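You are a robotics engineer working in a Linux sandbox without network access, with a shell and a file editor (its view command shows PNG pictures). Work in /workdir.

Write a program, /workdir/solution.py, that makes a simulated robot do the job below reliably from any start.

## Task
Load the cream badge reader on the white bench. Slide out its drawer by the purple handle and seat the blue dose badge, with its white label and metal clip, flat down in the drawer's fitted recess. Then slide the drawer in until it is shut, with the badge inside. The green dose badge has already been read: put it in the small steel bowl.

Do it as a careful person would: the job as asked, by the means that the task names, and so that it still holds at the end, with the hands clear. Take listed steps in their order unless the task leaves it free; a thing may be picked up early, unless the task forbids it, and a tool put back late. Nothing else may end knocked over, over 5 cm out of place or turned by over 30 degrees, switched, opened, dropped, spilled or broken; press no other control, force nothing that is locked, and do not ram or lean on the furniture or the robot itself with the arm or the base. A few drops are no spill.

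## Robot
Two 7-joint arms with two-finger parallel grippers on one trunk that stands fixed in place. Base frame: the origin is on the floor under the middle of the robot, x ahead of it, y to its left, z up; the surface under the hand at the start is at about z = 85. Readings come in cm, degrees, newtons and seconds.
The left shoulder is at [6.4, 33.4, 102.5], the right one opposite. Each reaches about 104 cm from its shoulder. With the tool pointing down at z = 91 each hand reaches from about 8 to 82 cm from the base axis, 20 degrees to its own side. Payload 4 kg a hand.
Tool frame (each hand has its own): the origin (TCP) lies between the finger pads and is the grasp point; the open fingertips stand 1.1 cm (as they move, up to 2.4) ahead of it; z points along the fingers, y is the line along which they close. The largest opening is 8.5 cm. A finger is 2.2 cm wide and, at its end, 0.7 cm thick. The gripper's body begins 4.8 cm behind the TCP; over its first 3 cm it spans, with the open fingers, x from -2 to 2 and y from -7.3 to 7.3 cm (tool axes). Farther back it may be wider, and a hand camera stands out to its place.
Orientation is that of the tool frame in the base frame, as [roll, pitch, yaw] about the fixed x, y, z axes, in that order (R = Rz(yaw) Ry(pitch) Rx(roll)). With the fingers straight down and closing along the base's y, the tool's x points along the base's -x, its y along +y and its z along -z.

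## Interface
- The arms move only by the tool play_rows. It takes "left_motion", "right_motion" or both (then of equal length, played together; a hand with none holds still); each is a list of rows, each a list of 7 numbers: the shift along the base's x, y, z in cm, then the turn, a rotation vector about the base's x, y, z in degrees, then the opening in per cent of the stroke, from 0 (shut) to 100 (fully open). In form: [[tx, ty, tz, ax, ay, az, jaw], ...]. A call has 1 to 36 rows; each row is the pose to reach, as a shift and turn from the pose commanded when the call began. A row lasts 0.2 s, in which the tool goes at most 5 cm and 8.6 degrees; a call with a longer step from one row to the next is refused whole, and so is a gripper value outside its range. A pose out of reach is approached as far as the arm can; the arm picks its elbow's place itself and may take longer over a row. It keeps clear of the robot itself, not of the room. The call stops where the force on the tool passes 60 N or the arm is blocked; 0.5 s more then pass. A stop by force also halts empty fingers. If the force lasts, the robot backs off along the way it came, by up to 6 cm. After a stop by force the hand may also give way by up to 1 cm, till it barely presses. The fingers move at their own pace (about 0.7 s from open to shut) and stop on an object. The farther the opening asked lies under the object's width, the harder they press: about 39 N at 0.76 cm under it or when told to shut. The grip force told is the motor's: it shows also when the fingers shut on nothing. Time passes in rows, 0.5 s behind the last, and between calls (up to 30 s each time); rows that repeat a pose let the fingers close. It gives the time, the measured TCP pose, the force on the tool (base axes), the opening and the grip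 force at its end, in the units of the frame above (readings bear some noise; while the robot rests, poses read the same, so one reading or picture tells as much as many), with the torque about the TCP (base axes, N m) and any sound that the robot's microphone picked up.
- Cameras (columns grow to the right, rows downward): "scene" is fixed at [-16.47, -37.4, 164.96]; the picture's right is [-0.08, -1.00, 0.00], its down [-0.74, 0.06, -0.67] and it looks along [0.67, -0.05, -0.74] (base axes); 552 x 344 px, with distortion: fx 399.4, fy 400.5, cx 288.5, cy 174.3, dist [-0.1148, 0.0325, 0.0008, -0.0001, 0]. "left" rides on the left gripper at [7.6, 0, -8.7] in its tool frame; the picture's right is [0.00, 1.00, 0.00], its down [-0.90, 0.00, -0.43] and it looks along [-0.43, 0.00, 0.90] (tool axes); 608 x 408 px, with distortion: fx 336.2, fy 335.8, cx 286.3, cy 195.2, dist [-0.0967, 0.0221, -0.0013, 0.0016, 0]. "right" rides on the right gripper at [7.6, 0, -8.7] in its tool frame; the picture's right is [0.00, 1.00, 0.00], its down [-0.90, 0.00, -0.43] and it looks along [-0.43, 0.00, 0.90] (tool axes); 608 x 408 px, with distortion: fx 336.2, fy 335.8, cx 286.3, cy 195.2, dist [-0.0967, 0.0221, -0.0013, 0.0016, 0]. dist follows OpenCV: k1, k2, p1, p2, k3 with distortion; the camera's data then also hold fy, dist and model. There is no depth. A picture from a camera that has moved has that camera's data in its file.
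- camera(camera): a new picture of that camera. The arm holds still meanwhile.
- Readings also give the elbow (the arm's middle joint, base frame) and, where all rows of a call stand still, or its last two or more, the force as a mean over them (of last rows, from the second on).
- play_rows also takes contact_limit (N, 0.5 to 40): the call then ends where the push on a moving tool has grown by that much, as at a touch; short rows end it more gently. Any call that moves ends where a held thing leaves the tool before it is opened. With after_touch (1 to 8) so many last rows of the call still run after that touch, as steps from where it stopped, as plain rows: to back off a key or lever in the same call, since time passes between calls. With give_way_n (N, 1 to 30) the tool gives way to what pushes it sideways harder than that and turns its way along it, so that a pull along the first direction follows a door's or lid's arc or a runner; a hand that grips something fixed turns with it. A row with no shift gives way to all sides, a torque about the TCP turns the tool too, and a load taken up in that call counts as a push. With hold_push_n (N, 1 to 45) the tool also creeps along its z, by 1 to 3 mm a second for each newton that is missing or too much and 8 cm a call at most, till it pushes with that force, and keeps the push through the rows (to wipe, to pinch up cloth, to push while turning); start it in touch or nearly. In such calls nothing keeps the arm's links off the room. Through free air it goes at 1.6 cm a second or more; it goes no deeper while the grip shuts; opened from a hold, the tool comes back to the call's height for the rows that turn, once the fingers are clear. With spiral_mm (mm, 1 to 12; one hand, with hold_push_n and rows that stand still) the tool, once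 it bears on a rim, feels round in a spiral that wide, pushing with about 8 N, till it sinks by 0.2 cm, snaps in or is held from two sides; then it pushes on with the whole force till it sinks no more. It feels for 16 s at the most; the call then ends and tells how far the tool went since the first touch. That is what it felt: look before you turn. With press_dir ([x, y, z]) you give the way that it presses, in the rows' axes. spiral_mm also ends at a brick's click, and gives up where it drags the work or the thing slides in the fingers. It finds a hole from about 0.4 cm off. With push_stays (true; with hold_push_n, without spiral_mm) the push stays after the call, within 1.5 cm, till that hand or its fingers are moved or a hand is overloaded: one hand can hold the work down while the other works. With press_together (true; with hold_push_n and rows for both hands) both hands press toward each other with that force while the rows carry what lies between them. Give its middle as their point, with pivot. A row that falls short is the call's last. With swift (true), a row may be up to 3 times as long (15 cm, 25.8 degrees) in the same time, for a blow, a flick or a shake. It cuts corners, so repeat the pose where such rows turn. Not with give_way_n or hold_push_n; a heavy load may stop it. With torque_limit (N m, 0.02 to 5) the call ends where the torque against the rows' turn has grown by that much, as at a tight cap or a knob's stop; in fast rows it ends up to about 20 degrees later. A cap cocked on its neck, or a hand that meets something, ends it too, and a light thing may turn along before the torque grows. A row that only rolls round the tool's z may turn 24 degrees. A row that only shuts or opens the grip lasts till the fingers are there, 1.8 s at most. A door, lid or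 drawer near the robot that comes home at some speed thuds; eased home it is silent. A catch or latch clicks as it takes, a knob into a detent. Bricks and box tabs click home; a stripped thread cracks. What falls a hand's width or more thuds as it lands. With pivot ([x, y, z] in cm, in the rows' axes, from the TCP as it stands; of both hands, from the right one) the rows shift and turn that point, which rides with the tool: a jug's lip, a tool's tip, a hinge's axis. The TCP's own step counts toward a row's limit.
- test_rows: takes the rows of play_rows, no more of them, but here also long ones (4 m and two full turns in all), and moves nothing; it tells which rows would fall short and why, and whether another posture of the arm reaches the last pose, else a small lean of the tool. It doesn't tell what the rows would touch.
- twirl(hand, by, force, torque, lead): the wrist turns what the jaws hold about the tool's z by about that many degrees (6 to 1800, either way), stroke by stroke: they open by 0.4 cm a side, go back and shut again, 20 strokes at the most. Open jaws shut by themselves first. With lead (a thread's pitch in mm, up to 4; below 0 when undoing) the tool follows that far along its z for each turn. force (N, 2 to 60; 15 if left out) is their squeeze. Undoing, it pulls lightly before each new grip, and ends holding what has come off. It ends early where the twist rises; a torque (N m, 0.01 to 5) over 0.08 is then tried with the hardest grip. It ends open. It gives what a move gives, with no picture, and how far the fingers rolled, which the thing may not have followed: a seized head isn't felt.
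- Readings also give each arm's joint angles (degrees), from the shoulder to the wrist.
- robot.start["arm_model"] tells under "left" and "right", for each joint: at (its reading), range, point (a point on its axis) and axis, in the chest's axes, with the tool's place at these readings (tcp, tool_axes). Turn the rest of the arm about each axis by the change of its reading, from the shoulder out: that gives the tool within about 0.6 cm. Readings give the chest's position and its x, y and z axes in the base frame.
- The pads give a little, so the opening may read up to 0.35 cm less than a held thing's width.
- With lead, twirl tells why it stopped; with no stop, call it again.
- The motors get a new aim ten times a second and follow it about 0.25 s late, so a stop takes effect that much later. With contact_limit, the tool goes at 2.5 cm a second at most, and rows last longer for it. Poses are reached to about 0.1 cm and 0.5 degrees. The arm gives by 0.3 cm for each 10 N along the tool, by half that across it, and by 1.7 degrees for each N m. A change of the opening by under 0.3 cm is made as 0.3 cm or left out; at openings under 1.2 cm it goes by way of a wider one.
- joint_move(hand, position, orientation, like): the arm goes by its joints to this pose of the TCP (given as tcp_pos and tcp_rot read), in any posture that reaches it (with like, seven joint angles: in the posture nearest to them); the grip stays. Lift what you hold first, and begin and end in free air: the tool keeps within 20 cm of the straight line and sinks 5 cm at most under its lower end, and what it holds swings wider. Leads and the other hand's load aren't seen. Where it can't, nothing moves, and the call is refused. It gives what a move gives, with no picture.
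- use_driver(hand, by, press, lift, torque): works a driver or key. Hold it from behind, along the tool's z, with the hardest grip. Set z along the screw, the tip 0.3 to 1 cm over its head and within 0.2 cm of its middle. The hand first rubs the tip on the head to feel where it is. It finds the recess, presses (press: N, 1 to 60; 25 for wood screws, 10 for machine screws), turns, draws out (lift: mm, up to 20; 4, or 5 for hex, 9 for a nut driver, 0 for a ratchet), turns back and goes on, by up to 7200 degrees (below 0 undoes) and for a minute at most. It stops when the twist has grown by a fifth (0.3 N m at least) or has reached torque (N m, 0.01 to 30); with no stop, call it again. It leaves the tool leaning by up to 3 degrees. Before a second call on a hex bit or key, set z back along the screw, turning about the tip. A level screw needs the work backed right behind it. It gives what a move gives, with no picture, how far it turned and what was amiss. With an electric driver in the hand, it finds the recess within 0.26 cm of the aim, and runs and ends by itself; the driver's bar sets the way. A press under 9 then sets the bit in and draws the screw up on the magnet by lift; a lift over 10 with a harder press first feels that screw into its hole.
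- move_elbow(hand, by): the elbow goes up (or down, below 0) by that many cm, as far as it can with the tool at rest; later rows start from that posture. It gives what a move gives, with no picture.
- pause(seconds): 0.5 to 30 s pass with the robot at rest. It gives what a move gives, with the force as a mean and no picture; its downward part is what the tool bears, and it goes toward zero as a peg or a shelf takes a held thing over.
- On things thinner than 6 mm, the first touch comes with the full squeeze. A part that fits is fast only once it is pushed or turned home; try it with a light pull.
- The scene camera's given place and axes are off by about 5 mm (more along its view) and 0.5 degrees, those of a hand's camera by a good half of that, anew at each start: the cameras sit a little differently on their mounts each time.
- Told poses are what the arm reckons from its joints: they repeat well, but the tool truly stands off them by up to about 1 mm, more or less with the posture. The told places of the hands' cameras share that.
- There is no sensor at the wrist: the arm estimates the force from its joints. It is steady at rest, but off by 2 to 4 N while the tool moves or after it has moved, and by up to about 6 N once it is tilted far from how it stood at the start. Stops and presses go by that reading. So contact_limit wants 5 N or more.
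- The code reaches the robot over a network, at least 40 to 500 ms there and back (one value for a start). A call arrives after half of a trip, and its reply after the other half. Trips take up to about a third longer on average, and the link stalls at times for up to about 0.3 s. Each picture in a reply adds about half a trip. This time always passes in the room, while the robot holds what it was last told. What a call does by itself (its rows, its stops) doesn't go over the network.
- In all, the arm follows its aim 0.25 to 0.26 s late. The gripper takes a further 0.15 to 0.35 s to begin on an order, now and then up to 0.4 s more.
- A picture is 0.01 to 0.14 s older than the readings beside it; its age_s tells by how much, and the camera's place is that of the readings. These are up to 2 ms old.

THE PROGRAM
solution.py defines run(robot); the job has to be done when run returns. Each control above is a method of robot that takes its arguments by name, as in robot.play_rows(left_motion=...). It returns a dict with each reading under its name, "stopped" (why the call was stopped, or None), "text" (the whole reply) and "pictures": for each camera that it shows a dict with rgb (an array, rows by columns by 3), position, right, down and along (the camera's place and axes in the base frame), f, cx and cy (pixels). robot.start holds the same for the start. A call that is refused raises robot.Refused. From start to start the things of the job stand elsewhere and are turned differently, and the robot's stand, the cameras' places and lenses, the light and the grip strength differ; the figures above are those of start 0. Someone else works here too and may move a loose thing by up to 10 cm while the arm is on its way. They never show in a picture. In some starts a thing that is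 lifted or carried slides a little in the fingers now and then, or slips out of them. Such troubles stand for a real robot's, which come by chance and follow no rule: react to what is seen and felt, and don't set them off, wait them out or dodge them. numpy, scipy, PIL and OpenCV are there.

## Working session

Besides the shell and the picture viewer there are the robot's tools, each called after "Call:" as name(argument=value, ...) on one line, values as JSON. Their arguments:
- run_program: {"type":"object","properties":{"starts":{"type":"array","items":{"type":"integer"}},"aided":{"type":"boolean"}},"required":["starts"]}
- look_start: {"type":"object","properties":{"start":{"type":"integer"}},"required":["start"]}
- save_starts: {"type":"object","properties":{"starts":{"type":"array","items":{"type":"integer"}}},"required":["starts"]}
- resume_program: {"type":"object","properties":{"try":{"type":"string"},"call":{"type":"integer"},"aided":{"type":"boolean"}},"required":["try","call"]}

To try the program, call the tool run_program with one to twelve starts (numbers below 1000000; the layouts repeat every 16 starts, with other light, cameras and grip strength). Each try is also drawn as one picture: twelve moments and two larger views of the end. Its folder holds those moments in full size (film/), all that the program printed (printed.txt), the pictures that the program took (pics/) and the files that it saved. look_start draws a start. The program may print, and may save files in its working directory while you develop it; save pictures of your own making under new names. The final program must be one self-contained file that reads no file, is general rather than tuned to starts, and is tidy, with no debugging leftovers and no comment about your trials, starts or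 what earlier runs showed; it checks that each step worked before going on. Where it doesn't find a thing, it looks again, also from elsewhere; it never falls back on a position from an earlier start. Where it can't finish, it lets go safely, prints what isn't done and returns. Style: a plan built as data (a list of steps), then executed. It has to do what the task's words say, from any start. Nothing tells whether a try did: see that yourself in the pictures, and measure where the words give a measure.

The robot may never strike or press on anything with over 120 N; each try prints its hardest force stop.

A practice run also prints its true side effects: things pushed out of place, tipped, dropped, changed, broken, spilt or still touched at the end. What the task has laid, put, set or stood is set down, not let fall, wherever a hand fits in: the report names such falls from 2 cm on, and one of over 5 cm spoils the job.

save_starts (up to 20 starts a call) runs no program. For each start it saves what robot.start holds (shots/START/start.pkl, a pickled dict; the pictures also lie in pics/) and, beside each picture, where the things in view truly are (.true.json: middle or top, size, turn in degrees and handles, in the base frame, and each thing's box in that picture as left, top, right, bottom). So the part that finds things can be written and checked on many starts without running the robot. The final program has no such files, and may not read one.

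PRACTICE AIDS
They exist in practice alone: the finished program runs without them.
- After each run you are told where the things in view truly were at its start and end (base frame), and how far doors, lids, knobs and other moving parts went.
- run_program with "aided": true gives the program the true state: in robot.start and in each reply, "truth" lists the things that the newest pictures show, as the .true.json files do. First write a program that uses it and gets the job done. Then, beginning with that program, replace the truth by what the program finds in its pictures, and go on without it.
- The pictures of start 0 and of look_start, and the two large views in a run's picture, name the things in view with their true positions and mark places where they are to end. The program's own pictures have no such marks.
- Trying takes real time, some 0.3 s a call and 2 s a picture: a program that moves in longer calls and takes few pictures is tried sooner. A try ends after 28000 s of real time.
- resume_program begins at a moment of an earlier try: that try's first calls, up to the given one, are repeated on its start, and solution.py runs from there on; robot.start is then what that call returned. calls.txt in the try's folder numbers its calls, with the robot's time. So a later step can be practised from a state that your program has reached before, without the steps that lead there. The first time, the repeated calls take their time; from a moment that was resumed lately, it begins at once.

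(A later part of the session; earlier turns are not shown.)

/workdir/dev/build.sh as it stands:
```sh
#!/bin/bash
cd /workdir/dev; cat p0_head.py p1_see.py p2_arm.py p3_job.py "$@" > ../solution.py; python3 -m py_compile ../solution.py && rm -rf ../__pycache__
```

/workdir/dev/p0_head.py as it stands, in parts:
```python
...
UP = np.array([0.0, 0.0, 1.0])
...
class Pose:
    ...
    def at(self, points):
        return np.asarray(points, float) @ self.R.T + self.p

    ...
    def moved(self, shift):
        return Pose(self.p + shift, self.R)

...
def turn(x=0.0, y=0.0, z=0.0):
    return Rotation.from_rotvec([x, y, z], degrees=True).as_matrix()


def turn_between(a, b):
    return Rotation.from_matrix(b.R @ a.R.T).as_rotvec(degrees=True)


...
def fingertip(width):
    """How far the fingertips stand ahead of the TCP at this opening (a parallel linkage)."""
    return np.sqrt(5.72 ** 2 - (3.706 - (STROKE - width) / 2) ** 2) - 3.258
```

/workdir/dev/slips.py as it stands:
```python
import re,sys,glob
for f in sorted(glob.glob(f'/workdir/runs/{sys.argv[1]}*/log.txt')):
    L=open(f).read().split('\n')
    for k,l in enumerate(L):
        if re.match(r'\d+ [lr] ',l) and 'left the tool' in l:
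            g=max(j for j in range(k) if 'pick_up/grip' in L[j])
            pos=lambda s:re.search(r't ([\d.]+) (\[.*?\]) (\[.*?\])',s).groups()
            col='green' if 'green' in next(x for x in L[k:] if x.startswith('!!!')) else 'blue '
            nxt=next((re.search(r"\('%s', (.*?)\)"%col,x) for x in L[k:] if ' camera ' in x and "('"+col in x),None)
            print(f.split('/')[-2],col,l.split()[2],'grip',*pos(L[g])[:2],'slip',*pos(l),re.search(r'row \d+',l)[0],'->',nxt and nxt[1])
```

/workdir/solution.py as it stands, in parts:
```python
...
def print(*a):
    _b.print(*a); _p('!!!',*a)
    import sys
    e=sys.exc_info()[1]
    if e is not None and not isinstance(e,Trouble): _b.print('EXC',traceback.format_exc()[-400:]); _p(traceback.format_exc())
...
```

Call:
run_program(starts=[64,65,66,67,68,69,70,71,72,73,74,75], aided=true)

```text
start 64: the program ran to its end; ended at 309 s after 169 calls; force stops 0; side effects: none; picture: runs/017_start64/film.png
truly, at the start (base frame, cm): badge reader drawer middle [51.2, -86.6, 88.0], slid to 0.0 (shut 0.0, open 10.0); blue dose badge middle [41.4, -58.5, 85.4], turned -154.0 degrees; green dose badge middle [38.6, -48.5, 85.4], turned -167.0 degrees; steel gallipot middle [27.3, -57.2, 87.2], turned 27.0 degrees; right top view marker middle [22.8, -93.7, 85.3], turned -122.0 degrees
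truly, at the end (base frame, cm): badge reader drawer middle [51.2, -86.6, 88.0], slid to 0.0 (shut 0.0, open 10.0); green dose badge middle [28.0, -56.9, 88.2], turned -54.0 degrees; steel gallipot middle [27.3, -57.5, 87.2], turned 27.0 degrees
truly, parts that move: badge reader drawer slides from 0 (shut) to 100 (open) mm: 0 at the start, 0 to 98.4 on the way, 0 at the end; badge clear key slides from 0 (shut) to 3 (open) mm: -0 at the start, -0 to -0 on the way, -0 at the end; badge read key slides from 0 (shut) to 3 (open) mm: -0 at the start, -0 to -0 on the way, -0 at the end; badge drawer slides from 0 (shut) to 540 (open) mm: 0 at the start, 0 to 0 on the way, 0 at the end; gauge zero key slides from 0 (shut) to 3 (open) mm: -0 at the start, -0 to -0 on the way, -0 at the end; gauge power key slides from 0 (shut) to 3 (open) mm: -0 at the start, -0 to -0 on the way, -0 at the end
seat the blue badge: stopped in row 9 (right hand): the held thing left the tool; the commanded pose is now the measured one
seat the blue badge: the blue badge is not as it was seen before
put the green badge in the bowl: stopped in row 13 (right hand): the held thing left the tool; the commanded pose is now the measured one
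put the green badge in the bowl: stopped in row 6 (right hand): the held thing left the tool; the commanded pose is now the measured one
All done.

start 65: the program ran to its end; ended at 236 s after 107 calls; force stops 0; side effects: none; picture: runs/017_start65/film.png
truly, at the start (base frame, cm): badge reader drawer middle [39.9, -90.1, 88.0], slid to 0.0 (shut 0.0, open 10.0); blue dose badge middle [22.6, -60.9, 85.4], turned -67.0 degrees; green dose badge middle [19.3, -51.4, 85.4], turned -68.0 degrees; steel gallipot middle [53.0, -38.2, 87.2], turned 120.0 degrees; third plate cassette middle [63.6, -62.5, 88.7], turned -135.0 degrees; second plate cassette middle [63.6, -62.5, 87.2], turned -137.0 degrees; first plate cassette middle [63.6, -62.5, 85.7], turned -139.0 degrees; gauge zero key middle [68.8, -43.3, 87.4], slid to -0.0 (shut 0.0, open 0.3); gauge power key middle [70.5, -41.8, 87.4], slid to -0.0 (shut 0.0, open 0.3)
truly, at the end (base frame, cm): badge reader drawer middle [39.9, -90.1, 88.0], slid to 0.0 (shut 0.0, open 10.0); green dose badge middle [52.8, -38.5, 87.9], turned -29.0 degrees; steel gallipot middle [52.9, -38.2, 87.2], turned 119.0 degrees; gauge zero key middle [68.8, -43.3, 87.4], slid to -0.0 (shut 0.0, open 0.3)
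truly, parts that move: badge reader drawer slides from 0 (shut) to 100 (open) mm: 0 at the start, 0 to 97.8 on the way, 0 at the end; gauge zero key slides from 0 (shut) to 3 (open) mm: -0 at the start, -0 to -0 on the way, -0 at the end; gauge power key slides from 0 (shut) to 3 (open) mm: -0 at the start, -0 to -0 on the way, -0 at the end; badge read key slides from 0 (shut) to 3 (open) mm: -0 at the start, -0 to -0 on the way, -0 at the end; badge clear key slides from 0 (shut) to 3 (open) mm: -0 at the start, -0 to -0 on the way, -0 at the end; badge drawer slides from 0 (shut) to 540 (open) mm: 0 at the start, 0 to 0 on the way, 0 at the end
put the green badge in the bowl: stopped in row 6 (right hand): the held thing left the tool; the commanded pose is now the measured one
All done.

start 66: the program ran to its end; ended at 185 s after 92 calls; force stops 0; side effects: none; picture: runs/017_start66/film.png
truly, at the start (base frame, cm): badge reader drawer middle [93.5, -24.7, 88.0], slid to 0.0 (shut 0.0, open 10.0); blue dose badge middle [64.3, -18.1, 85.4], turned -14.0 degrees; green dose badge middle [60.3, 0.9, 85.4], turned 141.0 degrees; steel gallipot middle [53.6, 32.2, 87.2], turned -113.0 degrees
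truly, at the end (base frame, cm): badge reader drawer middle [93.5, -24.7, 88.0], slid to 0.0 (shut 0.0, open 10.0); green dose badge middle [53.1, 31.8, 88.1], turned 152.0 degrees; steel gallipot middle [53.5, 32.5, 87.2], turned -114.0 degrees
truly, parts that move: badge reader drawer slides from 0 (shut) to 100 (open) mm: 0 at the start, 0 to 98.2 on the way, 0 at the end; badge clear key slides from 0 (shut) to 3 (open) mm: -0 at the start, -0 to -0 on the way, -0 at the end; badge read key slides from 0 (shut) to 3 (open) mm: -0 at the start, -0 to -0 on the way, -0 at the end; badge drawer slides from 0 (shut) to 540 (open) mm: 0 at the start, 0 to 0 on the way, 0 at the end; gauge power key slides from 0 (shut) to 3 (open) mm: -0 at the start, -0 to -0 on the way, -0 at the end; gauge zero key slides from 0 (shut) to 3 (open) mm: -0 at the start, -0 to -0 on the way, -0 at the end
All done.

start 67: the program ran to its end; ended at 212 s after 105 calls; force stops 0; side effects: none; picture: runs/017_start67/film.png
truly, at the start (base frame, cm): badge reader drawer middle [41.7, -91.9, 88.0], slid to 0.0 (shut 0.0, open 10.0); blue dose badge middle [29.1, -67.9, 85.4], turned 2.0 degrees; green dose badge middle [35.5, -46.6, 85.4], turned 126.0 degrees; steel gallipot middle [49.3, -33.7, 87.2], turned 61.0 degrees
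truly, at the end (base frame, cm): badge reader drawer middle [41.7, -91.9, 88.0], slid to 0.0 (shut 0.0, open 10.0); green dose badge middle [48.6, -34.1, 88.2], turned 117.0 degrees; steel gallipot middle [49.4, -33.6, 87.2], turned 62.0 degrees
truly, parts that move: badge reader drawer slides from 0 (shut) to 100 (open) mm: 0 at the start, 0 to 98.5 on the way, 0 at the end; badge read key slides from 0 (shut) to 3 (open) mm: -0 at the start, -0 to -0 on the way, -0 at the end; badge clear key slides from 0 (shut) to 3 (open) mm: -0 at the start, -0 to -0 on the way, -0 at the end; badge drawer slides from 0 (shut) to 540 (open) mm: 0 at the start, 0 to 0 on the way, 0 at the end; gauge zero key slides from 0 (shut) to 3 (open) mm: -0 at the start, -0 to -0 on the way, -0 at the end; gauge power key slides from 0 (shut) to 3 (open) mm: -0 at the start, -0 to -0 on the way, -0 at the end
put the green badge in the bowl: the green badge is not as it was seen before
All done.

start 68: the program ran to its end; ended at 172 s after 100 calls; force stops 0; side effects: none; picture: runs/017_start68/film.png
truly, at the start (base frame, cm): badge reader drawer middle [92.0, -35.9, 88.0], slid to 0.0 (shut 0.0, open 10.0); blue dose badge middle [64.3, -19.0, 85.4], turned -8.0 degrees; green dose badge middle [58.8, -9.9, 85.4], turned 132.0 degrees; steel gallipot middle [58.9, 21.0, 87.2], turned -39.0 degrees; right top view marker middle [74.9, -52.2, 85.3], turned -83.0 degrees; left top view marker middle [74.6, -58.2, 85.3], turned -108.0 degrees; rechargeable cell middle [82.8, -53.6, 87.5], turned -3.0 degrees
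truly, at the end (base frame, cm): badge reader drawer middle [92.0, -36.0, 88.0], slid to 0.0 (shut 0.0, open 10.0); green dose badge middle [58.6, 20.7, 88.1], turned 141.0 degrees; steel gallipot middle [59.1, 21.3, 87.2], turned -38.0 degrees
truly, parts that move: badge reader drawer slides from 0 (shut) to 100 (open) mm: 0 at the start, 0 to 98.1 on the way, 0 at the end; badge clear key slides from 0 (shut) to 3 (open) mm: -0 at the start, -0 to -0 on the way, -0 at the end; badge read key slides from 0 (shut) to 3 (open) mm: -0 at the start, -0 to -0 on the way, -0 at the end; badge drawer slides from 0 (shut) to 540 (open) mm: 0 at the start, 0 to 0 on the way, 0 at the end; gauge zero key slides from 0 (shut) to 3 (open) mm: -0 at the start, -0 to -0 on the way, -0 at the end; gauge power key slides from 0 (shut) to 3 (open) mm: -0 at the start, -0 to -0 on the way, -0 at the end
All done.

start 69: the program ran to its end; ended at 198 s after 95 calls; force stops 0; side effects: none; picture: runs/017_start69/film.png
truly, at the start (base frame, cm): badge reader drawer middle [95.3, 46.6, 88.0], slid to 0.0 (shut 0.0, open 10.0); blue dose badge middle [69.2, 21.2, 85.4], turned -74.0 degrees; green dose badge middle [50.0, 28.7, 85.4], turned 102.0 degrees; steel gallipot middle [39.0, 56.0, 87.2], turned -176.0 degrees; gauge zero key middle [44.1, 66.7, 87.4], slid to -0.0 (shut 0.0, open 0.3); gauge power key middle [42.3, 68.2, 87.4], slid to -0.0 (shut 0.0, open 0.3); force gauge middle [44.2, 74.0, 87.0], turned -38.0 degrees
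truly, at the end (base frame, cm): badge reader drawer middle [95.3, 46.6, 88.0], slid to 0.0 (shut 0.0, open 10.0); green dose badge middle [38.3, 55.8, 88.1], turned 96.0 degrees; steel gallipot middle [39.0, 55.9, 87.2], turned -176.0 degrees; gauge zero key middle [44.1, 66.7, 87.4], slid to -0.0 (shut 0.0, open 0.3)
truly, parts that move: badge reader drawer slides from 0 (shut) to 100 (open) mm: 0 at the start, 0 to 97.8 on the way, 0 at the end; gauge zero key slides from 0 (shut) to 3 (open) mm: -0 at the start, -0 to -0 on the way, -0 at the end; gauge power key slides from 0 (shut) to 3 (open) mm: -0 at the start, -0 to -0 on the way, -0 at the end; badge read key slides from 0 (shut) to 3 (open) mm: -0 at the start, -0 to -0 on the way, -0 at the end; badge clear key slides from 0 (shut) to 3 (open) mm: -0 at the start, -0 to -0 on the way, -0 at the end; badge drawer slides from 0 (shut) to 540 (open) mm: 0 at the start, 0 to 0 on the way, 0 at the end; film cupboard door turns from 0 (shut) to 100 (open) degrees: 0 at the start, 0 to 0 on the way, 0 at the end
put the green badge in the bowl: the green badge is not as it was seen before
All done.

start 70: the program ran to its end; ended at 224 s after 121 calls; force stops 0; side effects: none; picture: runs/017_start70/film.png
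truly, at the start (base frame, cm): badge reader drawer middle [93.5, -36.8, 88.0], slid to 0.0 (shut 0.0, open 10.0); blue dose badge middle [59.9, -26.0, 85.4], turned -99.0 degrees; green dose badge middle [57.5, -19.0, 85.4], turned 103.0 degrees; steel gallipot middle [57.3, 8.1, 87.2], turned 171.0 degrees; gauge zero key middle [80.5, 16.6, 87.4], slid to -0.0 (shut 0.0, open 0.3); gauge power key middle [80.7, 18.9, 87.4], slid to -0.0 (shut 0.0, open 0.3)
truly, at the end (base frame, cm): badge reader drawer middle [93.5, -36.8, 88.0], slid to 0.0 (shut 0.0, open 10.0); blue dose badge middle [96.1, -37.0, 87.9], turned -94.0 degrees; green dose badge middle [57.2, 8.6, 88.2], turned 7.0 degrees; steel gallipot middle [57.4, 7.8, 87.2], turned 172.0 degrees
truly, parts that move: badge reader drawer slides from 0 (shut) to 100 (open) mm: 0 at the start, 0 to 98 on the way, 0 at the end; gauge zero key slides from 0 (shut) to 3 (open) mm: -0 at the start, -0 to -0 on the way, -0 at the end; gauge power key slides from 0 (shut) to 3 (open) mm: -0 at the start, -0 to -0 on the way, -0 at the end; badge clear key slides from 0 (shut) to 3 (open) mm: -0 at the start, -0 to -0 on the way, -0 at the end; badge read key slides from 0 (shut) to 3 (open) mm: -0 at the start, -0 to -0 on the way, -0 at the end; badge drawer slides from 0 (shut) to 540 (open) mm: 0 at the start, 0 to 0 on the way, 0 at the end
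put the green badge in the bowl: stopped in row 6 (right hand): the held thing left the tool; the commanded pose is now the measured one
put the green badge in the bowl: stopped in row 5 (right hand): the held thing left the tool; the commanded pose is now the measured one
All done.

start 71: the program ran to its end; ended at 193 s after 91 calls; force stops 0; side effects: none; picture: runs/017_start71/film.png
truly, at the start (base frame, cm): badge reader drawer middle [95.3, -33.8, 88.0], slid to 0.0 (shut 0.0, open 10.0); blue dose badge middle [65.9, -15.3, 85.4], turned -19.0 degrees; green dose badge middle [58.0, -10.0, 85.4], turned -108.0 degrees; steel gallipot middle [51.9, 26.4, 87.2], turned -85.0 degrees
truly, at the end (base frame, cm): badge reader drawer middle [95.3, -33.8, 88.0], slid to 0.0 (shut 0.0, open 10.0); green dose badge middle [51.6, 26.4, 87.8], turned -93.0 degrees; steel gallipot middle [51.9, 26.4, 87.2], turned -86.0 degrees
truly, parts that move: badge reader drawer slides from 0 (shut) to 100 (open) mm: 0 at the start, 0 to 98.6 on the way, 0 at the end; badge read key slides from 0 (shut) to 3 (open) mm: -0 at the start, -0 to -0 on the way, -0 at the end; badge clear key slides from 0 (shut) to 3 (open) mm: -0 at the start, -0 to -0 on the way, -0 at the end; badge drawer slides from 0 (shut) to 540 (open) mm: 0 at the start, 0 to 0 on the way, 0 at the end; gauge zero key slides from 0 (shut) to 3 (open) mm: -0 at the start, -0 to -0 on the way, -0 at the end; gauge power key slides from 0 (shut) to 3 (open) mm: -0 at the start, -0 to -0 on the way, -0 at the end
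All done.

start 72: the program ran to its end; ended at 168 s after 91 calls; force stops 0; side effects: none; picture: runs/017_start72/film.png
truly, at the start (base frame, cm): badge reader drawer middle [92.3, -25.0, 88.0], slid to 0.0 (shut 0.0, open 10.0); blue dose badge middle [66.1, -22.2, 85.4], turned -84.0 degrees; green dose badge middle [52.0, -13.2, 85.4], turned -119.0 degrees; steel gallipot middle [55.0, 20.0, 87.2], turned 50.0 degrees; gauge zero key middle [72.2, 26.2, 87.4], slid to -0.0 (shut 0.0, open 0.3); gauge power key middle [72.0, 28.5, 87.4], slid to -0.0 (shut 0.0, open 0.3); third plate cassette middle [84.4, 10.5, 88.7], turned -82.0 degrees; second plate cassette middle [84.4, 10.5, 87.2], turned -84.0 degrees
truly, at the end (base frame, cm): badge reader drawer middle [92.3, -25.0, 88.0], slid to 0.0 (shut 0.0, open 10.0); green dose badge middle [54.7, 20.1, 87.8], turned -98.0 degrees; steel gallipot middle [55.0, 20.0, 87.2], turned 50.0 degrees
truly, parts that move: badge reader drawer slides from 0 (shut) to 100 (open) mm: 0 at the start, 0 to 97.5 on the way, 0 at the end; gauge zero key slides from 0 (shut) to 3 (open) mm: -0 at the start, -0 to -0 on the way, -0 at the end; gauge power key slides from 0 (shut) to 3 (open) mm: -0 at the start, -0 to -0 on the way, -0 at the end; badge clear key slides from 0 (shut) to 3 (open) mm: -0 at the start, -0 to -0 on the way, -0 at the end; badge read key slides from 0 (shut) to 3 (open) mm: -0 at the start, -0 to -0 on the way, -0 at the end; badge drawer slides from 0 (shut) to 540 (open) mm: 0 at the start, 0 to 0 on the way, 0 at the end
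All done.

start 73: the program ran to its end; ended at 189 s after 94 calls; force stops 0; side effects: none; picture: runs/017_start73/film.png
truly, at the start (base frame, cm): badge reader drawer middle [91.7, -25.9, 88.0], slid to 0.0 (shut 0.0, open 10.0); blue dose badge middle [62.0, -21.5, 85.4], turned 150.0 degrees; green dose badge middle [47.3, -15.4, 85.4], turned -66.0 degrees; steel gallipot middle [47.9, 19.0, 87.2], turned 17.0 degrees
truly, at the end (base frame, cm): badge reader drawer middle [91.7, -25.9, 88.0], slid to 0.0 (shut 0.0, open 10.0); blue dose badge middle [94.2, -25.8, 87.9], turned 95.0 degrees; green dose badge middle [47.6, 19.3, 87.8], turned -160.0 degrees; steel gallipot middle [47.8, 19.1, 87.2], turned 17.0 degrees
truly, parts that move: badge reader drawer slides from 0 (shut) to 100 (open) mm: 0 at the start, 0 to 98 on the way, 0 at the end; badge read key slides from 0 (shut) to 3 (open) mm: -0 at the start, -0 to -0 on the way, -0 at the end; badge clear key slides from 0 (shut) to 3 (open) mm: -0 at the start, -0 to -0 on the way, -0 at the end; badge drawer slides from 0 (shut) to 540 (open) mm: 0 at the start, 0 to 0 on the way, 0 at the end; gauge zero key slides from 0 (shut) to 3 (open) mm: -0 at the start, -0 to -0 on the way, -0 at the end; gauge power key slides from 0 (shut) to 3 (open) mm: -0 at the start, -0 to -0 on the way, -0 at the end
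All done.

start 74: the program ran to its end; ended at 203 s after 105 calls; force stops 0; side effects: none; picture: runs/017_start74/film.png
truly, at the start (base frame, cm): badge reader drawer middle [92.3, -28.8, 88.0], slid to 0.0 (shut 0.0, open 10.0); blue dose badge middle [64.4, -20.0, 85.4], turned 145.0 degrees; green dose badge middle [49.5, -11.1, 85.4], turned -64.0 degrees; steel gallipot middle [57.8, 5.2, 87.2], turned -94.0 degrees; gauge zero key middle [70.3, 21.6, 87.4], slid to -0.0 (shut 0.0, open 0.3); gauge power key middle [70.0, 23.9, 87.4], slid to -0.0 (shut 0.0, open 0.3); third plate cassette middle [83.1, 6.4, 88.7], turned -79.0 degrees; second plate cassette middle [83.1, 6.4, 87.2], turned -81.0 degrees; first plate cassette middle [83.1, 6.4, 85.7], turned -83.0 degrees; force gauge middle [75.5, 26.6, 87.0], turned -83.0 degrees
truly, at the end (base frame, cm): badge reader drawer middle [92.3, -28.8, 88.0], slid to 0.0 (shut 0.0, open 10.0); blue dose badge middle [94.9, -28.5, 87.9], turned 97.0 degrees; green dose badge middle [57.7, 5.6, 87.8], turned -147.0 degrees; steel gallipot middle [57.8, 5.3, 87.2], turned -94.0 degrees
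truly, parts that move: badge reader drawer slides from 0 (shut) to 100 (open) mm: 0 at the start, 0 to 98.2 on the way, 0 at the end; gauge zero key slides from 0 (shut) to 3 (open) mm: -0 at the start, -0 to -0 on the way, -0 at the end; gauge power key slides from 0 (shut) to 3 (open) mm: -0 at the start, -0 to -0 on the way, -0 at the end; badge read key slides from 0 (shut) to 3 (open) mm: -0 at the start, -0 to -0 on the way, -0 at the end; badge clear key slides from 0 (shut) to 3 (open) mm: -0 at the start, -0 to -0 on the way, -0 at the end; badge drawer slides from 0 (shut) to 540 (open) mm: 0 at the start, 0 to 0 on the way, 0 at the end
put the green badge in the bowl: stopped in row 5 (right hand): the held thing left the tool; the commanded pose is now the measured one
All done.

start 75: the program ran to its end; ended at 247 s after 113 calls; force stops 0; side effects: none; picture: runs/017_start75/film.png
truly, at the start (base frame, cm): badge reader drawer middle [92.8, -27.3, 88.0], slid to 0.0 (shut 0.0, open 10.0); blue dose badge middle [60.9, -15.2, 85.4], turned 5.0 degrees; green dose badge middle [54.4, -5.4, 85.4], turned 101.0 degrees; steel gallipot middle [58.0, 20.8, 87.2], turned -16.0 degrees; gauge zero key middle [74.6, 24.6, 87.4], slid to -0.0 (shut 0.0, open 0.3); gauge power key middle [74.5, 26.9, 87.4], slid to -0.0 (shut 0.0, open 0.3)
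truly, at the end (base frame, cm): badge reader drawer middle [92.8, -27.3, 88.0], slid to 0.0 (shut 0.0, open 10.0); green dose badge middle [57.4, 21.5, 88.2], turned 44.0 degrees; steel gallipot middle [58.1, 20.8, 87.2], turned -16.0 degrees
truly, parts that move: badge reader drawer slides from 0 (shut) to 100 (open) mm: 0 at the start, 0 to 98.4 on the way, 0 at the end; gauge zero key slides from 0 (shut) to 3 (open) mm: -0 at the start, -0 to -0 on the way, -0 at the end; gauge power key slides from 0 (shut) to 3 (open) mm: -0 at the start, -0 to -0 on the way, -0 at the end; badge read key slides from 0 (shut) to 3 (open) mm: -0 at the start, -0 to -0 on the way, -0 at the end; badge clear key slides from 0 (shut) to 3 (open) mm: -0 at the start, -0 to -0 on the way, -0 at the end; badge drawer slides from 0 (shut) to 540 (open) mm: 0 at the start, 0 to 0 on the way, 0 at the end
put the green badge in the bowl: the green badge is not as it was seen before
put the green badge in the bowl: stopped in row 6 (left hand): the held thing left the tool; the commanded pose is now the measured one
All done.
```

```bash
cd /workdir && python3 dev/slips.py 017 | sed 's/, /,/g'; for r in runs/017*; do echo -n "${r#runs/017_}: "; grep "in_hand ->" $r/log.txt | sed -e 's/.*Pose(//; s/  */ /g; s/\[ /[/g; s/ \]/]/g; s/)//' | tr '\n' '|'; echo; done
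```

```text
017_start64 blue  attempt/seat_blue grip 65.1 [41.03,-57.93,87.76] slip 69.1 [34.9,-71.76,94.65] [-179.7,-24.9,-42.8] row 9 -> [35.1,-71.8,85.4],-123.0,0
017_start64 green attempt/bowl_green grip 169.6 [38.98,-50.52,87.63] slip 175.9 [29.53,-55.77,97.39] [179.9,4.5,76.8] row 13 -> [37.4,-58.9,85.4],33.0,180
017_start64 green take/pick_up grip 247.9 [34.46,-67.21,87.68] slip 249.4 [34.55,-67.25,94.76] [179.8,-34.7,-89.5] row 6 -> [35.1,-67.0,85.4],-56.0,0
017_start65 green take/pick_up grip 151.8 [21.35,-50.59,87.54] slip 153.6 [21.35,-50.63,94.53] [-179.9,-44.7,-157.7] row 6 -> [20.0,-50.6,85.4],-22.0,0
017_start70 green take/pick_up grip 137.8 [55.4,-19.53,87.53] slip 139.6 [55.32,-19.52,94.52] [-179.8,-44.8,12.6] row 6 -> [55.5,-18.9,85.4],54.0,0
017_start70 green attempt/bowl_green grip 161.2 [53.8,-17.77,87.53] slip 164.6 [53.81,-17.84,97.39] [179.7,-45.3,-35.3] row 5 -> [55.4,-19.3,85.4],63.0,0
017_start74 green take/pick_up grip 144.5 [47.03,-12.34,87.66] slip 146.0 [47.01,-12.29,94.5] [-180.0,-35.2,25.4] row 5 -> [49.2,-11.1,85.4],-69.0,0
017_start75 green take/pick_up grip 184.8 [51.16,-0.72,87.56] slip 186.7 [51.18,-0.75,94.54] [-179.9,-44.8,10.9] row 6 -> [52.8,0.0,85.4],59.0,0
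start64: [-0.8 -0. 2.33],[179.8 -25.8 -0.2]|[-0.79 -0.01 2.33],[-179.9 -25.6 0.]|[0.25 -0. 3.63],[179.9 50.3 179.9]|
start65: [-0.77 0.01 2.3],[1.783e+02 -2.970e+01 -1.000e-01]|[-0.76 -0. 2.31],[-1.79e+02 -2.92e+01 -1.00e-01]|[0.31 -0.03 3.45],[-178.9 -44.2 -1.1]|
start66: [-0.71 0.01 2.31],[179.6 -29. -0.7]|[-0.69 0.01 2.3],[179.6 -29.7 -0.6]|[0.44 0.02 3.51],[179.9 45.1 -178.7]|
start67: [-0.77 0.01 2.2],[-180. 23.6 179.6]|[-0.77 0.01 2.18],[178.9 24.2 179.6]|[0.26 -0.01 3.57],[179. 47.2 179.6]|
start68: [-0.75 -0. 2.29],[-179.8 -30.6 0.3]|[-0.75 -0.01 2.28],[-179.7 -30.1 0.3]|[0.5 -0.03 3.11],[179. 36.5 179.1]|
start69: [-0.72 -0. 2.5],[-179.8 -50.2 0.]|[-0.72 -0.01 2.5],[-1.798e+02 -5.040e+01 1.000e-01]|[0.49 -0.01 3.3],[-178.9 34.4 179.3]|
start70: [-0.86 0.01 2.29],[177.9 -30.9 0.4]|[-0.86 0.01 2.28],[178.1 -31.2 0.4]|[0.24 -0. 3.53],[-179.5 47.5 -179.9]|
start71: [-0.67 -0.01 2.32],[-177.5 -34.8 1.2]|[-0.65 -0.01 2.3],[-178. -33.8 1.]|[0.32 -0.01 3.42],[1.799e+02 -4.510e+01 -1.000e-01]|
start72: [-0.75 0.01 2.2],[1.786e+02 -2.870e+01 -1.000e-01]|[-0.75 -0. 2.19],[-1.797e+02 -2.890e+01 -1.000e-01]|[0.42 -0.04 3.37],[-177.8 -45.6 -1.5]|
start73: [-0.74 -0. 2.23],[-179.9 27.8 179.7]|[-0.9 0.02 2.48],[-176.7 30.2 180.]|[0.58 0.02 3.15],[179.5 -34.7 0.8]|
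start74: [-0.86 -0.01 2.51],[178.8 30.8 -180.]|[-0.84 -0.01 2.48],[178. 30.9 -179.8]|[0.54 0.01 2.97],[179. -32.7 0.2]|
start75: [-0.8 -0. 2.41],[-179.9 -29.8 -0.3]|[-0.8 0. 2.41],[-179.8 -31. -0.3]|[0.32 0.02 3.53],[-179.4 44.9 -179.5]|
```

```bash
cd /workdir && grep -B3 -A3 "left the tool" runs/017_start70/log.txt | sed -e 's/q \[[^]]*\]//; s/elbow \[[^]]*\]//; s/, /,/g; s/  */ /g' | cut -c1-220; grep -h -B2 "left the tool" runs/017_start74/log.txt runs/017_start65/log.txt | sed -e 's/q \[[^]]*\]//; s/elbow \[[^]]*\]//; s/, /,/g; s/  */ /g' | cut -c1-220
```

```text
74 r take/pick_up t 133.4 [55.43,-19.49,90.06] [-179.8,-45.3,12.3] F [-0.2,2.3,-0.5] w 4.91 0.0 
75 r pick_up/creep t 136.0 [55.41,-19.52,87.54] [-179.7,-44.9,12.5] F [1.5,1.8,1.4] w 4.91 0.0 
76 r pick_up/grip t 137.8 [55.4,-19.53,87.53] [-179.7,-44.9,12.5] F [1.6,1.7,1.4] w 3.6 25.6 
77 r take/pick_up t 139.6 [55.32,-19.52,94.52] [-179.8,-44.8,12.6] F [1.4,4.3,-1.0] w 2.96 0.0 stopped in row 6 (right hand): the held thing left the tool; the commanded pose is now the measured one 
!!! put the green badge in the bowl: stopped in row 6 (right hand): the held thing left the tool; the commanded pose is now the measured one
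78 r release/grip t 141.1 [55.32,-19.52,94.54] [-179.8,-44.8,12.6] F [1.2,4.3,-0.7] w 4.16 0.1 
79 r release/creep t 143.7 [55.38,-19.53,99.51] [-179.9,-44.8,12.6] F [0.9,1.9,-1.5] w 4.16 0.1 
80 r release/grip t 145.5 [55.37,-19.53,99.48] [-179.9,-44.8,12.7] F [0.9,1.8,-1.6] w 8.52 0.1 
--
89 r pick_up/creep t 159.6 [53.8,-17.78,87.51] [179.7,-45.4,-35.3] F [0.4,1.2,0.6] w 4.91 0.0 
90 r pick_up/grip t 161.2 [53.8,-17.77,87.53] [179.7,-45.4,-35.3] F [0.5,1.2,0.5] w 3.6 25.3 
91 r take/pick_up t 163.0 [53.78,-17.75,94.57] [179.8,-45.4,-35.4] F [1.5,3.7,-1.4] w 3.6 25.2 
92 r attempt/bowl_green t 164.6 [53.81,-17.84,97.39] [179.7,-45.3,-35.3] F [-1.1,4.2,-1.5] w 2.89 0.2 stopped in row 5 (right hand): the held thing left the tool; the commanded pose is now the measured one thud
!!! put the green badge in the bowl: stopped in row 5 (right hand): the held thing left the tool; the commanded pose is now the measured one
93 r release/grip t 166.0 [53.81,-17.85,97.39] [179.8,-45.3,-35.3] F [-1.1,4.3,-1.6] w 4.08 0.0 
94 r release/creep t 168.6 [53.83,-17.85,102.37] [179.8,-45.3,-35.4] F [0.9,2.1,-1.1] w 4.08 0.1 
95 r release/grip t 170.7 [53.83,-17.85,102.35] [179.7,-45.3,-35.4] F [0.9,2.1,-1.1] w 8.52 0.0 
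75 r pick_up/creep t 142.6 [47.03,-12.35,87.63] [179.9,-35.2,25.4] F [-0.3,-0.5,0.0] w 4.91 0.1 
76 r pick_up/grip t 144.5 [47.03,-12.34,87.66] [-180.0,-35.2,25.4] F [-0.2,-0.5,-0.1] w 3.6 32.5 
77 r take/pick_up t 146.0 [47.01,-12.29,94.5] [-180.0,-35.2,25.4] F [-0.3,1.2,-0.2] w 2.68 0.2 stopped in row 5 (right hand): the held thing left the tool; the commanded pose is now the measured one 
!!! put the green badge in the bowl: stopped in row 5 (right hand): the held thing left the tool; the commanded pose is now the measured one
--
72 r pick_up/creep t 149.5 [21.34,-50.59,87.52] [-179.9,-44.8,-157.7] F [2.0,1.2,-0.3] w 4.91 0.1 
73 r pick_up/grip t 151.8 [21.35,-50.59,87.54] [-179.9,-44.8,-157.7] F [2.1,1.2,-0.3] w 3.59 35.1 
74 r take/pick_up t 153.6 [21.35,-50.63,94.53] [-179.9,-44.7,-157.7] F [2.7,1.1,-0.7] w 2.54 0.1 stopped in row 6 (right hand): the held thing left the tool; the commanded pose is now the measured one 
!!! put the green badge in the bowl: stopped in row 6 (right hand): the held thing left the tool; the commanded pose is now the measured one
```

```bash
cd /workdir && for r in 70:133.4 65:146.9 74:140.0 75:180; do d=runs/017_start${r%%:*}; echo $d; awk -v t=${r##*:} '{for(i=1;i<=NF;i++) if($i+0>t-3 && $i+0<t+7 && i>1){print; break}}' $d/calls.txt | cut -c1-100; done; grep -h -B4 "left the tool" runs/017_start75/log.txt runs/017_start74/log.txt runs/017_start65/log.txt | cut -c1-90
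```

```text
runs/017_start70
72 131.0 s play_rows
73 131.2 s camera
74 133.4 s play_rows
75 136.0 s play_rows
76 137.8 s play_rows
77 139.6 s play_rows
runs/017_start65
69 144.2 s play_rows
70 144.5 s camera
71 146.7 s play_rows
72 149.5 s play_rows
73 151.8 s play_rows
74 153.6 s play_rows
runs/017_start74
72 137.5 s play_rows
73 137.7 s camera
74 139.9 s play_rows
75 142.6 s play_rows
76 144.5 s play_rows
77 146.0 s play_rows
runs/017_start75
83 179.3 s play_rows
84 182.2 s play_rows
85 184.8 s play_rows
86 186.7 s play_rows
      badge_in -> Pose([53.79 -0.23 85.45],[   0.     0.  -169.1])
83 l take/pick_up t 179.3 [51.14, -0.75, 90.05] [179.5, -45.1, 11.0] F [-0.2, -0.6, 0.6] w
84 l pick_up/creep t 182.2 [51.16, -0.71, 87.53] [-179.6, -45.0, 10.3] F [-0.7, -2.4, 0.0]
85 l pick_up/grip t 184.8 [51.16, -0.72, 87.56] [-179.6, -45.0, 10.3] F [-0.6, -2.4, 0.0] 
86 l take/pick_up t 186.7 [51.18, -0.75, 94.54] [-179.9, -44.8, 10.9] F [0.6, -0.4, -0.5] 
!!! put the green badge in the bowl: stopped in row 6 (left hand): the held thing left the
--
      badge_in -> Pose([ 49.08 -11.35  85.45],[ 0.   0.  25.4])
74 r take/pick_up t 139.9 [47.05, -12.25, 90.14] [179.9, -34.7, 25.5] F [-2.8, 0.9, 1.3] w
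75 r pick_up/creep t 142.6 [47.03, -12.35, 87.63] [179.9, -35.2, 25.4] F [-0.3, -0.5, 0.0]
76 r pick_up/grip t 144.5 [47.03, -12.34, 87.66] [-180.0, -35.2, 25.4] F [-0.2, -0.5, -0.1
77 r take/pick_up t 146.0 [47.01, -12.29, 94.5] [-180.0, -35.2, 25.4] F [-0.3, 1.2, -0.2] 
!!! put the green badge in the bowl: stopped in row 5 (right hand): the held thing left th
--
      badge_in -> Pose([ 18.81 -51.65  85.45],[ 0.   0.  22.2])
71 r take/pick_up t 146.7 [21.26, -50.67, 90.03] [179.8, -45.3, -158.0] F [2.2, 1.0, -0.2]
72 r pick_up/creep t 149.5 [21.34, -50.59, 87.52] [-179.9, -44.8, -157.7] F [2.0, 1.2, -0.
73 r pick_up/grip t 151.8 [21.35, -50.59, 87.54] [-179.9, -44.8, -157.7] F [2.1, 1.2, -0.3
74 r take/pick_up t 153.6 [21.35, -50.63, 94.53] [-179.9, -44.7, -157.7] F [2.7, 1.1, -0.7
!!! put the green badge in the bowl: stopped in row 6 (right hand): the held thing left th
```

```bash
cd /workdir && cat > dev/x_grasp.py <<'E'

def run(robot):
    r=robot.start
    h=min(('left','right'),key=lambda h:r[h+'_tcp_pos'][2])
    def pose(): return Pose(np.array(r[h+'_tcp_pos']),Rotation.from_euler('xyz',r[h+'_tcp_rot'],degrees=True).as_matrix())
    def go(goal,n,op,**k):
        nonlocal r
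        here=pose(); v=turn_between(here,goal)
        S=[s*s*(3-2*s) for s in np.linspace(0,1,n+1)[1:]]+[1]
        r=robot.play_rows(**{h+'_motion':[[*(s*(goal.p-here.p)),*(s*v),op/8.5*100] for s in S]},**k)
        print(r['time'],r[h+'_tcp_pos'][2],r[h+'_width'],r[h+'_grip_force'],(r['stopped'] or '')[:60])
        return r['stopped']
    p=pose(); lean=-r[h+'_tcp_rot'][1]; head=r[h+'_tcp_rot'][2]
    corner=p.at([-1.1,0,fingertip(3.6)]); corner[2]=85.12
    corner+=turn(z=head)@[SHIFT,0,0]
    R=turn(z=head)@turn(y=-(LEAN or lean))@turn(x=180)
    tool=Pose(corner-R@[-1.1,0,fingertip(3.6)],R)
    go(tool.moved(UP*2.5),10,4.9); go(tool,9,4.9,contact_limit=8); go(tool,2,OP)
    for dz,n in ((7,5),(10,4),(7,10),(10,10),(7,20)):
        if go(tool.moved(UP*dz),n,OP): break
E
(cat dev/p0_head.py dev/x_grasp.py; echo "SHIFT,LEAN,OP=1.0,8,0") > solution.py
```

```text
(no output)
```

Call:
resume_program(try="017_start70", call=74, aided=true)

```text
start 70: the program ran to its end; ended at 142 s after 4 calls; force stops 0; side effects: none; picture: runs/018_start70/film.png
truly, at the start (base frame, cm): badge reader drawer middle [93.5, -36.8, 88.0], slid to 0.0 (shut 0.0, open 10.0); blue dose badge middle [59.9, -26.0, 85.4], turned -99.0 degrees; green dose badge middle [57.5, -19.0, 85.4], turned 103.0 degrees; steel gallipot middle [57.3, 8.1, 87.2], turned 171.0 degrees; gauge zero key middle [80.5, 16.6, 87.4], slid to -0.0 (shut 0.0, open 0.3); gauge power key middle [80.7, 18.9, 87.4], slid to -0.0 (shut 0.0, open 0.3)
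truly, at the end (base frame, cm): badge reader drawer middle [93.5, -36.8, 88.0], slid to 0.0 (shut 0.0, open 10.0); blue dose badge middle [96.1, -37.0, 87.9], turned -94.0 degrees; green dose badge middle [57.9, -19.5, 85.4], turned 121.0 degrees; steel gallipot middle [57.3, 8.1, 87.2], turned 171.0 degrees; third plate cassette middle [90.5, -0.6, 88.7], turned -89.0 degrees; second plate cassette middle [90.5, -0.6, 87.2], turned -91.0 degrees; first plate cassette middle [90.5, -0.6, 85.7], turned -93.0 degrees; right top view marker middle [72.0, -56.6, 85.3], turned -83.0 degrees; badge read key middle [97.6, -33.5, 96.4], slid to -0.0 (shut 0.0, open 0.3); gauge zero key middle [80.5, 16.6, 87.4], slid to -0.0 (shut 0.0, open 0.3); badge drawer middle [76.8, -44.8, 64.5], slid to 0.0 (shut 0.0, open 54.0); gauge power key middle [80.7, 18.9, 87.4], slid to -0.0 (shut 0.0, open 0.3); badge clear key middle [97.2, -40.5, 96.4], slid to -0.0 (shut 0.0, open 0.3)
truly, parts that move: badge reader drawer slides from 0 (shut) to 100 (open) mm: 0 at the start, 0 to 98 on the way, 0 at the end; gauge zero key slides from 0 (shut) to 3 (open) mm: -0 at the start, -0 to -0 on the way, -0 at the end; gauge power key slides from 0 (shut) to 3 (open) mm: -0 at the start, -0 to -0 on the way, -0 at the end; badge clear key slides from 0 (shut) to 3 (open) mm: -0 at the start, -0 to -0 on the way, -0 at the end; badge read key slides from 0 (shut) to 3 (open) mm: -0 at the start, -0 to -0 on the way, -0 at the end; badge drawer slides from 0 (shut) to 540 (open) mm: 0 at the start, 0 to 0 on the way, 0 at the end
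136.2 90.05 4.91 0.1 
138.8 87.6 4.91 0.2 
140.6 87.6 3.6 29.2 
142.4 94.58 2.52 0.1 stopped in row 6 (right hand): the held thing left the tool;
```

Call:
resume_program(try="017_start74", call=74, aided=true)

```text
start 74: the program ran to its end; ended at 162 s after 8 calls; force stops 0; side effects: badge b is still touched; picture: runs/019_start74/film.png
truly, at the start (base frame, cm): badge reader drawer middle [92.3, -28.8, 88.0], slid to 0.0 (shut 0.0, open 10.0); blue dose badge middle [64.4, -20.0, 85.4], turned 145.0 degrees; green dose badge middle [49.5, -11.1, 85.4], turned -64.0 degrees; steel gallipot middle [57.8, 5.2, 87.2], turned -94.0 degrees; gauge zero key middle [70.3, 21.6, 87.4], slid to -0.0 (shut 0.0, open 0.3); gauge power key middle [70.0, 23.9, 87.4], slid to -0.0 (shut 0.0, open 0.3); third plate cassette middle [83.1, 6.4, 88.7], turned -79.0 degrees; second plate cassette middle [83.1, 6.4, 87.2], turned -81.0 degrees; first plate cassette middle [83.1, 6.4, 85.7], turned -83.0 degrees; force gauge middle [75.5, 26.6, 87.0], turned -83.0 degrees
truly, at the end (base frame, cm): badge reader drawer middle [92.3, -28.8, 88.0], slid to 0.0 (shut 0.0, open 10.0); blue dose badge middle [94.9, -28.5, 87.9], turned 97.0 degrees; green dose badge middle [49.4, -11.1, 92.4], turned -65.0 degrees; steel gallipot middle [57.8, 5.2, 87.2], turned -94.0 degrees; third plate cassette middle [83.1, 6.4, 88.7], turned -79.0 degrees; second plate cassette middle [83.1, 6.4, 87.2], turned -81.0 degrees; first plate cassette middle [83.1, 6.4, 85.7], turned -83.0 degrees; gauge zero key middle [70.3, 21.6, 87.4], slid to -0.0 (shut 0.0, open 0.3); gauge power key middle [70.0, 23.9, 87.4], slid to -0.0 (shut 0.0, open 0.3)
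truly, parts that move: badge reader drawer slides from 0 (shut) to 100 (open) mm: 0 at the start, 0 to 98.2 on the way, 0 at the end; gauge zero key slides from 0 (shut) to 3 (open) mm: -0 at the start, -0 to -0 on the way, -0 at the end; gauge power key slides from 0 (shut) to 3 (open) mm: -0 at the start, -0 to -0 on the way, -0 at the end; badge read key slides from 0 (shut) to 3 (open) mm: -0 at the start, -0 to -0 on the way, -0 at the end; badge clear key slides from 0 (shut) to 3 (open) mm: -0 at the start, -0 to -0 on the way, -0 at the end; badge drawer slides from 0 (shut) to 540 (open) mm: 0 at the start, 0 to 0 on the way, 0 at the end
142.7 90.02 4.91 0.1 
145.4 87.55 4.91 0.2 
147.3 87.68 3.6 41.4 
149.2 94.53 3.6 41.2 
150.9 97.53 3.6 41.4 
153.8 94.6 3.6 41.8 
156.7 97.58 3.6 42.0 
161.6 94.6 3.6 41.9
```

Call:
resume_program(try="017_start65", call=71, aided=true)

```text
start 65: the program ran to its end; ended at 169 s after 8 calls; force stops 0; side effects: badge b is still touched; picture: runs/020_start65/film.png
truly, at the start (base frame, cm): badge reader drawer middle [39.9, -90.1, 88.0], slid to 0.0 (shut 0.0, open 10.0); blue dose badge middle [22.6, -60.9, 85.4], turned -67.0 degrees; green dose badge middle [19.3, -51.4, 85.4], turned -68.0 degrees; steel gallipot middle [53.0, -38.2, 87.2], turned 120.0 degrees; third plate cassette middle [63.6, -62.5, 88.7], turned -135.0 degrees; second plate cassette middle [63.6, -62.5, 87.2], turned -137.0 degrees; first plate cassette middle [63.6, -62.5, 85.7], turned -139.0 degrees; gauge zero key middle [68.8, -43.3, 87.4], slid to -0.0 (shut 0.0, open 0.3); gauge power key middle [70.5, -41.8, 87.4], slid to -0.0 (shut 0.0, open 0.3)
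truly, at the end (base frame, cm): badge reader drawer middle [39.9, -90.1, 88.0], slid to 0.0 (shut 0.0, open 10.0); green dose badge middle [19.4, -51.4, 92.4], turned -68.0 degrees; steel gallipot middle [53.0, -38.2, 87.2], turned 120.0 degrees; right top view marker middle [10.9, -94.1, 85.3], turned -129.0 degrees; badge drawer middle [22.4, -83.9, 64.5], slid to 0.0 (shut 0.0, open 54.0)
truly, parts that move: badge reader drawer slides from 0 (shut) to 100 (open) mm: 0 at the start, 0 to 97.8 on the way, 0 at the end; gauge zero key slides from 0 (shut) to 3 (open) mm: -0 at the start, -0 to -0 on the way, -0 at the end; gauge power key slides from 0 (shut) to 3 (open) mm: -0 at the start, -0 to -0 on the way, -0 at the end; badge read key slides from 0 (shut) to 3 (open) mm: -0 at the start, -0 to -0 on the way, -0 at the end; badge clear key slides from 0 (shut) to 3 (open) mm: -0 at the start, -0 to -0 on the way, -0 at the end; badge drawer slides from 0 (shut) to 540 (open) mm: 0 at the start, 0 to 0 on the way, 0 at the end
149.7 90.03 4.91 0.0 
152.5 87.64 4.91 0.1 
154.3 87.59 3.59 36.2 
156.3 94.55 3.59 35.6 
158.0 97.51 3.59 35.2 
161.0 94.53 3.59 35.5 
163.9 97.59 3.59 35.5 
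168.9 94.54 3.59 35.6
```

```bash
cd /workdir && (cat dev/p0_head.py dev/x_grasp.py; echo "SHIFT,LEAN,OP=0.0,None,2.9") > solution.py
```

```text
(no output)
```

Call:
resume_program(try="017_start74", call=74)

```text
start 74: the program ran to its end; ended at 162 s after 8 calls; force stops 0; side effects: badge b is still touched; picture: runs/021_start74/film.png
truly, at the start (base frame, cm): badge reader drawer middle [92.3, -28.8, 88.0], slid to 0.0 (shut 0.0, open 10.0); blue dose badge middle [64.4, -20.0, 85.4], turned 145.0 degrees; green dose badge middle [49.5, -11.1, 85.4], turned -64.0 degrees; steel gallipot middle [57.8, 5.2, 87.2], turned -94.0 degrees; gauge zero key middle [70.3, 21.6, 87.4], slid to -0.0 (shut 0.0, open 0.3); gauge power key middle [70.0, 23.9, 87.4], slid to -0.0 (shut 0.0, open 0.3); third plate cassette middle [83.1, 6.4, 88.7], turned -79.0 degrees; second plate cassette middle [83.1, 6.4, 87.2], turned -81.0 degrees; first plate cassette middle [83.1, 6.4, 85.7], turned -83.0 degrees; force gauge middle [75.5, 26.6, 87.0], turned -83.0 degrees
truly, at the end (base frame, cm): badge reader drawer middle [92.3, -28.8, 88.0], slid to 0.0 (shut 0.0, open 10.0); green dose badge middle [49.6, -11.1, 92.4], turned -65.0 degrees; steel gallipot middle [57.8, 5.2, 87.2], turned -94.0 degrees; third plate cassette middle [83.1, 6.4, 88.7], turned -79.0 degrees; second plate cassette middle [83.1, 6.4, 87.2], turned -81.0 degrees; first plate cassette middle [83.1, 6.4, 85.7], turned -83.0 degrees; gauge zero key middle [70.3, 21.6, 87.4], slid to -0.0 (shut 0.0, open 0.3); gauge power key middle [70.0, 23.9, 87.4], slid to -0.0 (shut 0.0, open 0.3)
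truly, parts that move: badge reader drawer slides from 0 (shut) to 100 (open) mm: 0 at the start, 0 to 0 on the way, 0 at the end; gauge zero key slides from 0 (shut) to 3 (open) mm: -0 at the start, -0 to -0 on the way, -0 at the end; gauge power key slides from 0 (shut) to 3 (open) mm: -0 at the start, -0 to -0 on the way, -0 at the end
142.7 90.15 4.91 0.2 
145.4 87.7 4.91 0.0 
147.3 87.67 3.6 32.3 
149.2 94.65 3.6 32.6 
150.9 97.68 3.6 32.6 
153.8 94.57 3.6 32.6 
156.7 97.71 3.6 32.6 
161.6 94.63 3.6 32.5
```

Call:
resume_program(try="017_start65", call=71)

```text
start 65: the program ran to its end; ended at 169 s after 8 calls; force stops 0; side effects: badge b is still touched; picture: runs/022_start65/film.png
truly, at the start (base frame, cm): badge reader drawer middle [39.9, -90.1, 88.0], slid to 0.0 (shut 0.0, open 10.0); blue dose badge middle [22.6, -60.9, 85.4], turned -67.0 degrees; green dose badge middle [19.3, -51.4, 85.4], turned -68.0 degrees; steel gallipot middle [53.0, -38.2, 87.2], turned 120.0 degrees; third plate cassette middle [63.6, -62.5, 88.7], turned -135.0 degrees; second plate cassette middle [63.6, -62.5, 87.2], turned -137.0 degrees; first plate cassette middle [63.6, -62.5, 85.7], turned -139.0 degrees; gauge zero key middle [68.8, -43.3, 87.4], slid to -0.0 (shut 0.0, open 0.3); gauge power key middle [70.5, -41.8, 87.4], slid to -0.0 (shut 0.0, open 0.3)
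truly, at the end (base frame, cm): badge reader drawer middle [39.9, -90.1, 88.0], slid to 0.0 (shut 0.0, open 10.0); green dose badge middle [19.3, -51.5, 92.5], turned -68.0 degrees; steel gallipot middle [53.0, -38.2, 87.2], turned 120.0 degrees; third plate cassette middle [63.6, -62.5, 88.7], turned -135.0 degrees; second plate cassette middle [63.6, -62.5, 87.2], turned -137.0 degrees; badge drawer middle [22.4, -83.9, 64.5], slid to 0.0 (shut 0.0, open 54.0); first plate cassette middle [63.6, -62.5, 85.7], turned -139.0 degrees
truly, parts that move: badge reader drawer slides from 0 (shut) to 100 (open) mm: 0 at the start, 0 to 0 on the way, 0 at the end; gauge zero key slides from 0 (shut) to 3 (open) mm: -0 at the start, -0 to -0 on the way, -0 at the end; gauge power key slides from 0 (shut) to 3 (open) mm: -0 at the start, -0 to -0 on the way, -0 at the end; badge drawer slides from 0 (shut) to 540 (open) mm: 0 at the start, 0 to 0 on the way, 0 at the end
149.7 90.05 4.91 0.0 
152.5 87.53 4.91 0.1 
154.5 87.52 3.59 35.3 
156.4 94.59 3.59 34.8 
158.2 97.46 3.59 34.3 
161.2 94.56 3.59 34.6 
164.2 97.6 3.59 35.0 
169.1 94.54 3.59 35.4
```

```bash
cd /workdir && dev/build.sh && wc -l solution.py && (python3 -m pyflakes solution.py 2>&1 | head); awk 'length>120{print FILENAME": "FNR": "length}' solution.py; python3 - <<'E'
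import ast,re,collections
s=open('/workdir/solution.py').read(); t=ast.parse(s)
names=set()
for n in ast.walk(t):
    if isinstance(n,(ast.FunctionDef,ast.ClassDef)): names.add(n.name)
    if isinstance(n,ast.Name) and isinstance(n.ctx,ast.Store): names.add(n.id)
    if isinstance(n,ast.Attribute) and isinstance(n.ctx,ast.Store): names.add(n.attr)
    if isinstance(n,ast.arg): names.add(n.arg)
    if isinstance(n,ast.alias): names.add(n.asname or n.name)
loads=collections.Counter()
for n in ast.walk(t):
    if isinstance(n,ast.Name) and isinstance(n.ctx,ast.Load): loads[n.id]+=1
    if isinstance(n,ast.Attribute) and isinstance(n.ctx,ast.Load): loads[n.attr]+=1
print([n for n in names if not loads[n]])
E
grep -n "View(" solution.py | cut -c1-140; grep -n "#" solution.py | cut -c1-150
```

```text
1334 solution.py
python3.13: No module named pyflakes
solution.py: 376: 127
solution.py: 484: 121
solution.py: 700: 121
solution.py: 751: 124
solution.py: 933: 125
solution.py: 1099: 121
['run', '__matmul__', '__init__', '_']
535:        self.lens = self.pose.inverse() @ View(robot.start["pictures"][name]).pose
558:        view = View(picture or self.robot.camera(camera=self.name)["pictures"][self.name])
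861:        views = [View(pictures["scene"])] + [arm.look(pictures[arm.name]) for arm in self.arms]
879:        yield View(self.robot.camera(camera="scene")["pictures"]["scene"])
17:# Badge frame: x towards the clip, z out of the label, origin in the middle of the coloured body.
22:# Outlines are lists of (from, to, outward direction).
28:# Drawer frame: x into the reader, origin in the middle of the handle. Boxes are (middle, half size).
43:# An open finger pad as its camera sees it, in the tool frame.
53:LABEL_BLOOM = 0.25  # pixels by which a white edge seems to spread
57:# ---------------------------------------------------------------- geometry
131:# ---------------------------------------------------------------- seeing
250:# The shifts (0 to 2) and turns (3 to 5) in a pose's own frame that a fit may change.
501:# ---------------------------------------------------------------- moving
733:# ---------------------------------------------------------------- grasps and clearances
737:    tool: Pose      # in the badge's frame
738:    span: float     # the badge's size between the fingers
739:    opening: float  # on the way in
838:# ---------------------------------------------------------------- the job
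844:    held: Pose    # the badge in the tool frame
845:    refuge: Pose  # where the badge can be put down if the step fails
857:    # ---- choosing an arm and finding things
921:    # ---- the drawer
1015:    # ---- handling a badge
1141:    # ---- the blue badge
1190:    # ---- the green badge
1253:    # ---- ending
1285:# ---------------------------------------------------------------- the plan
```

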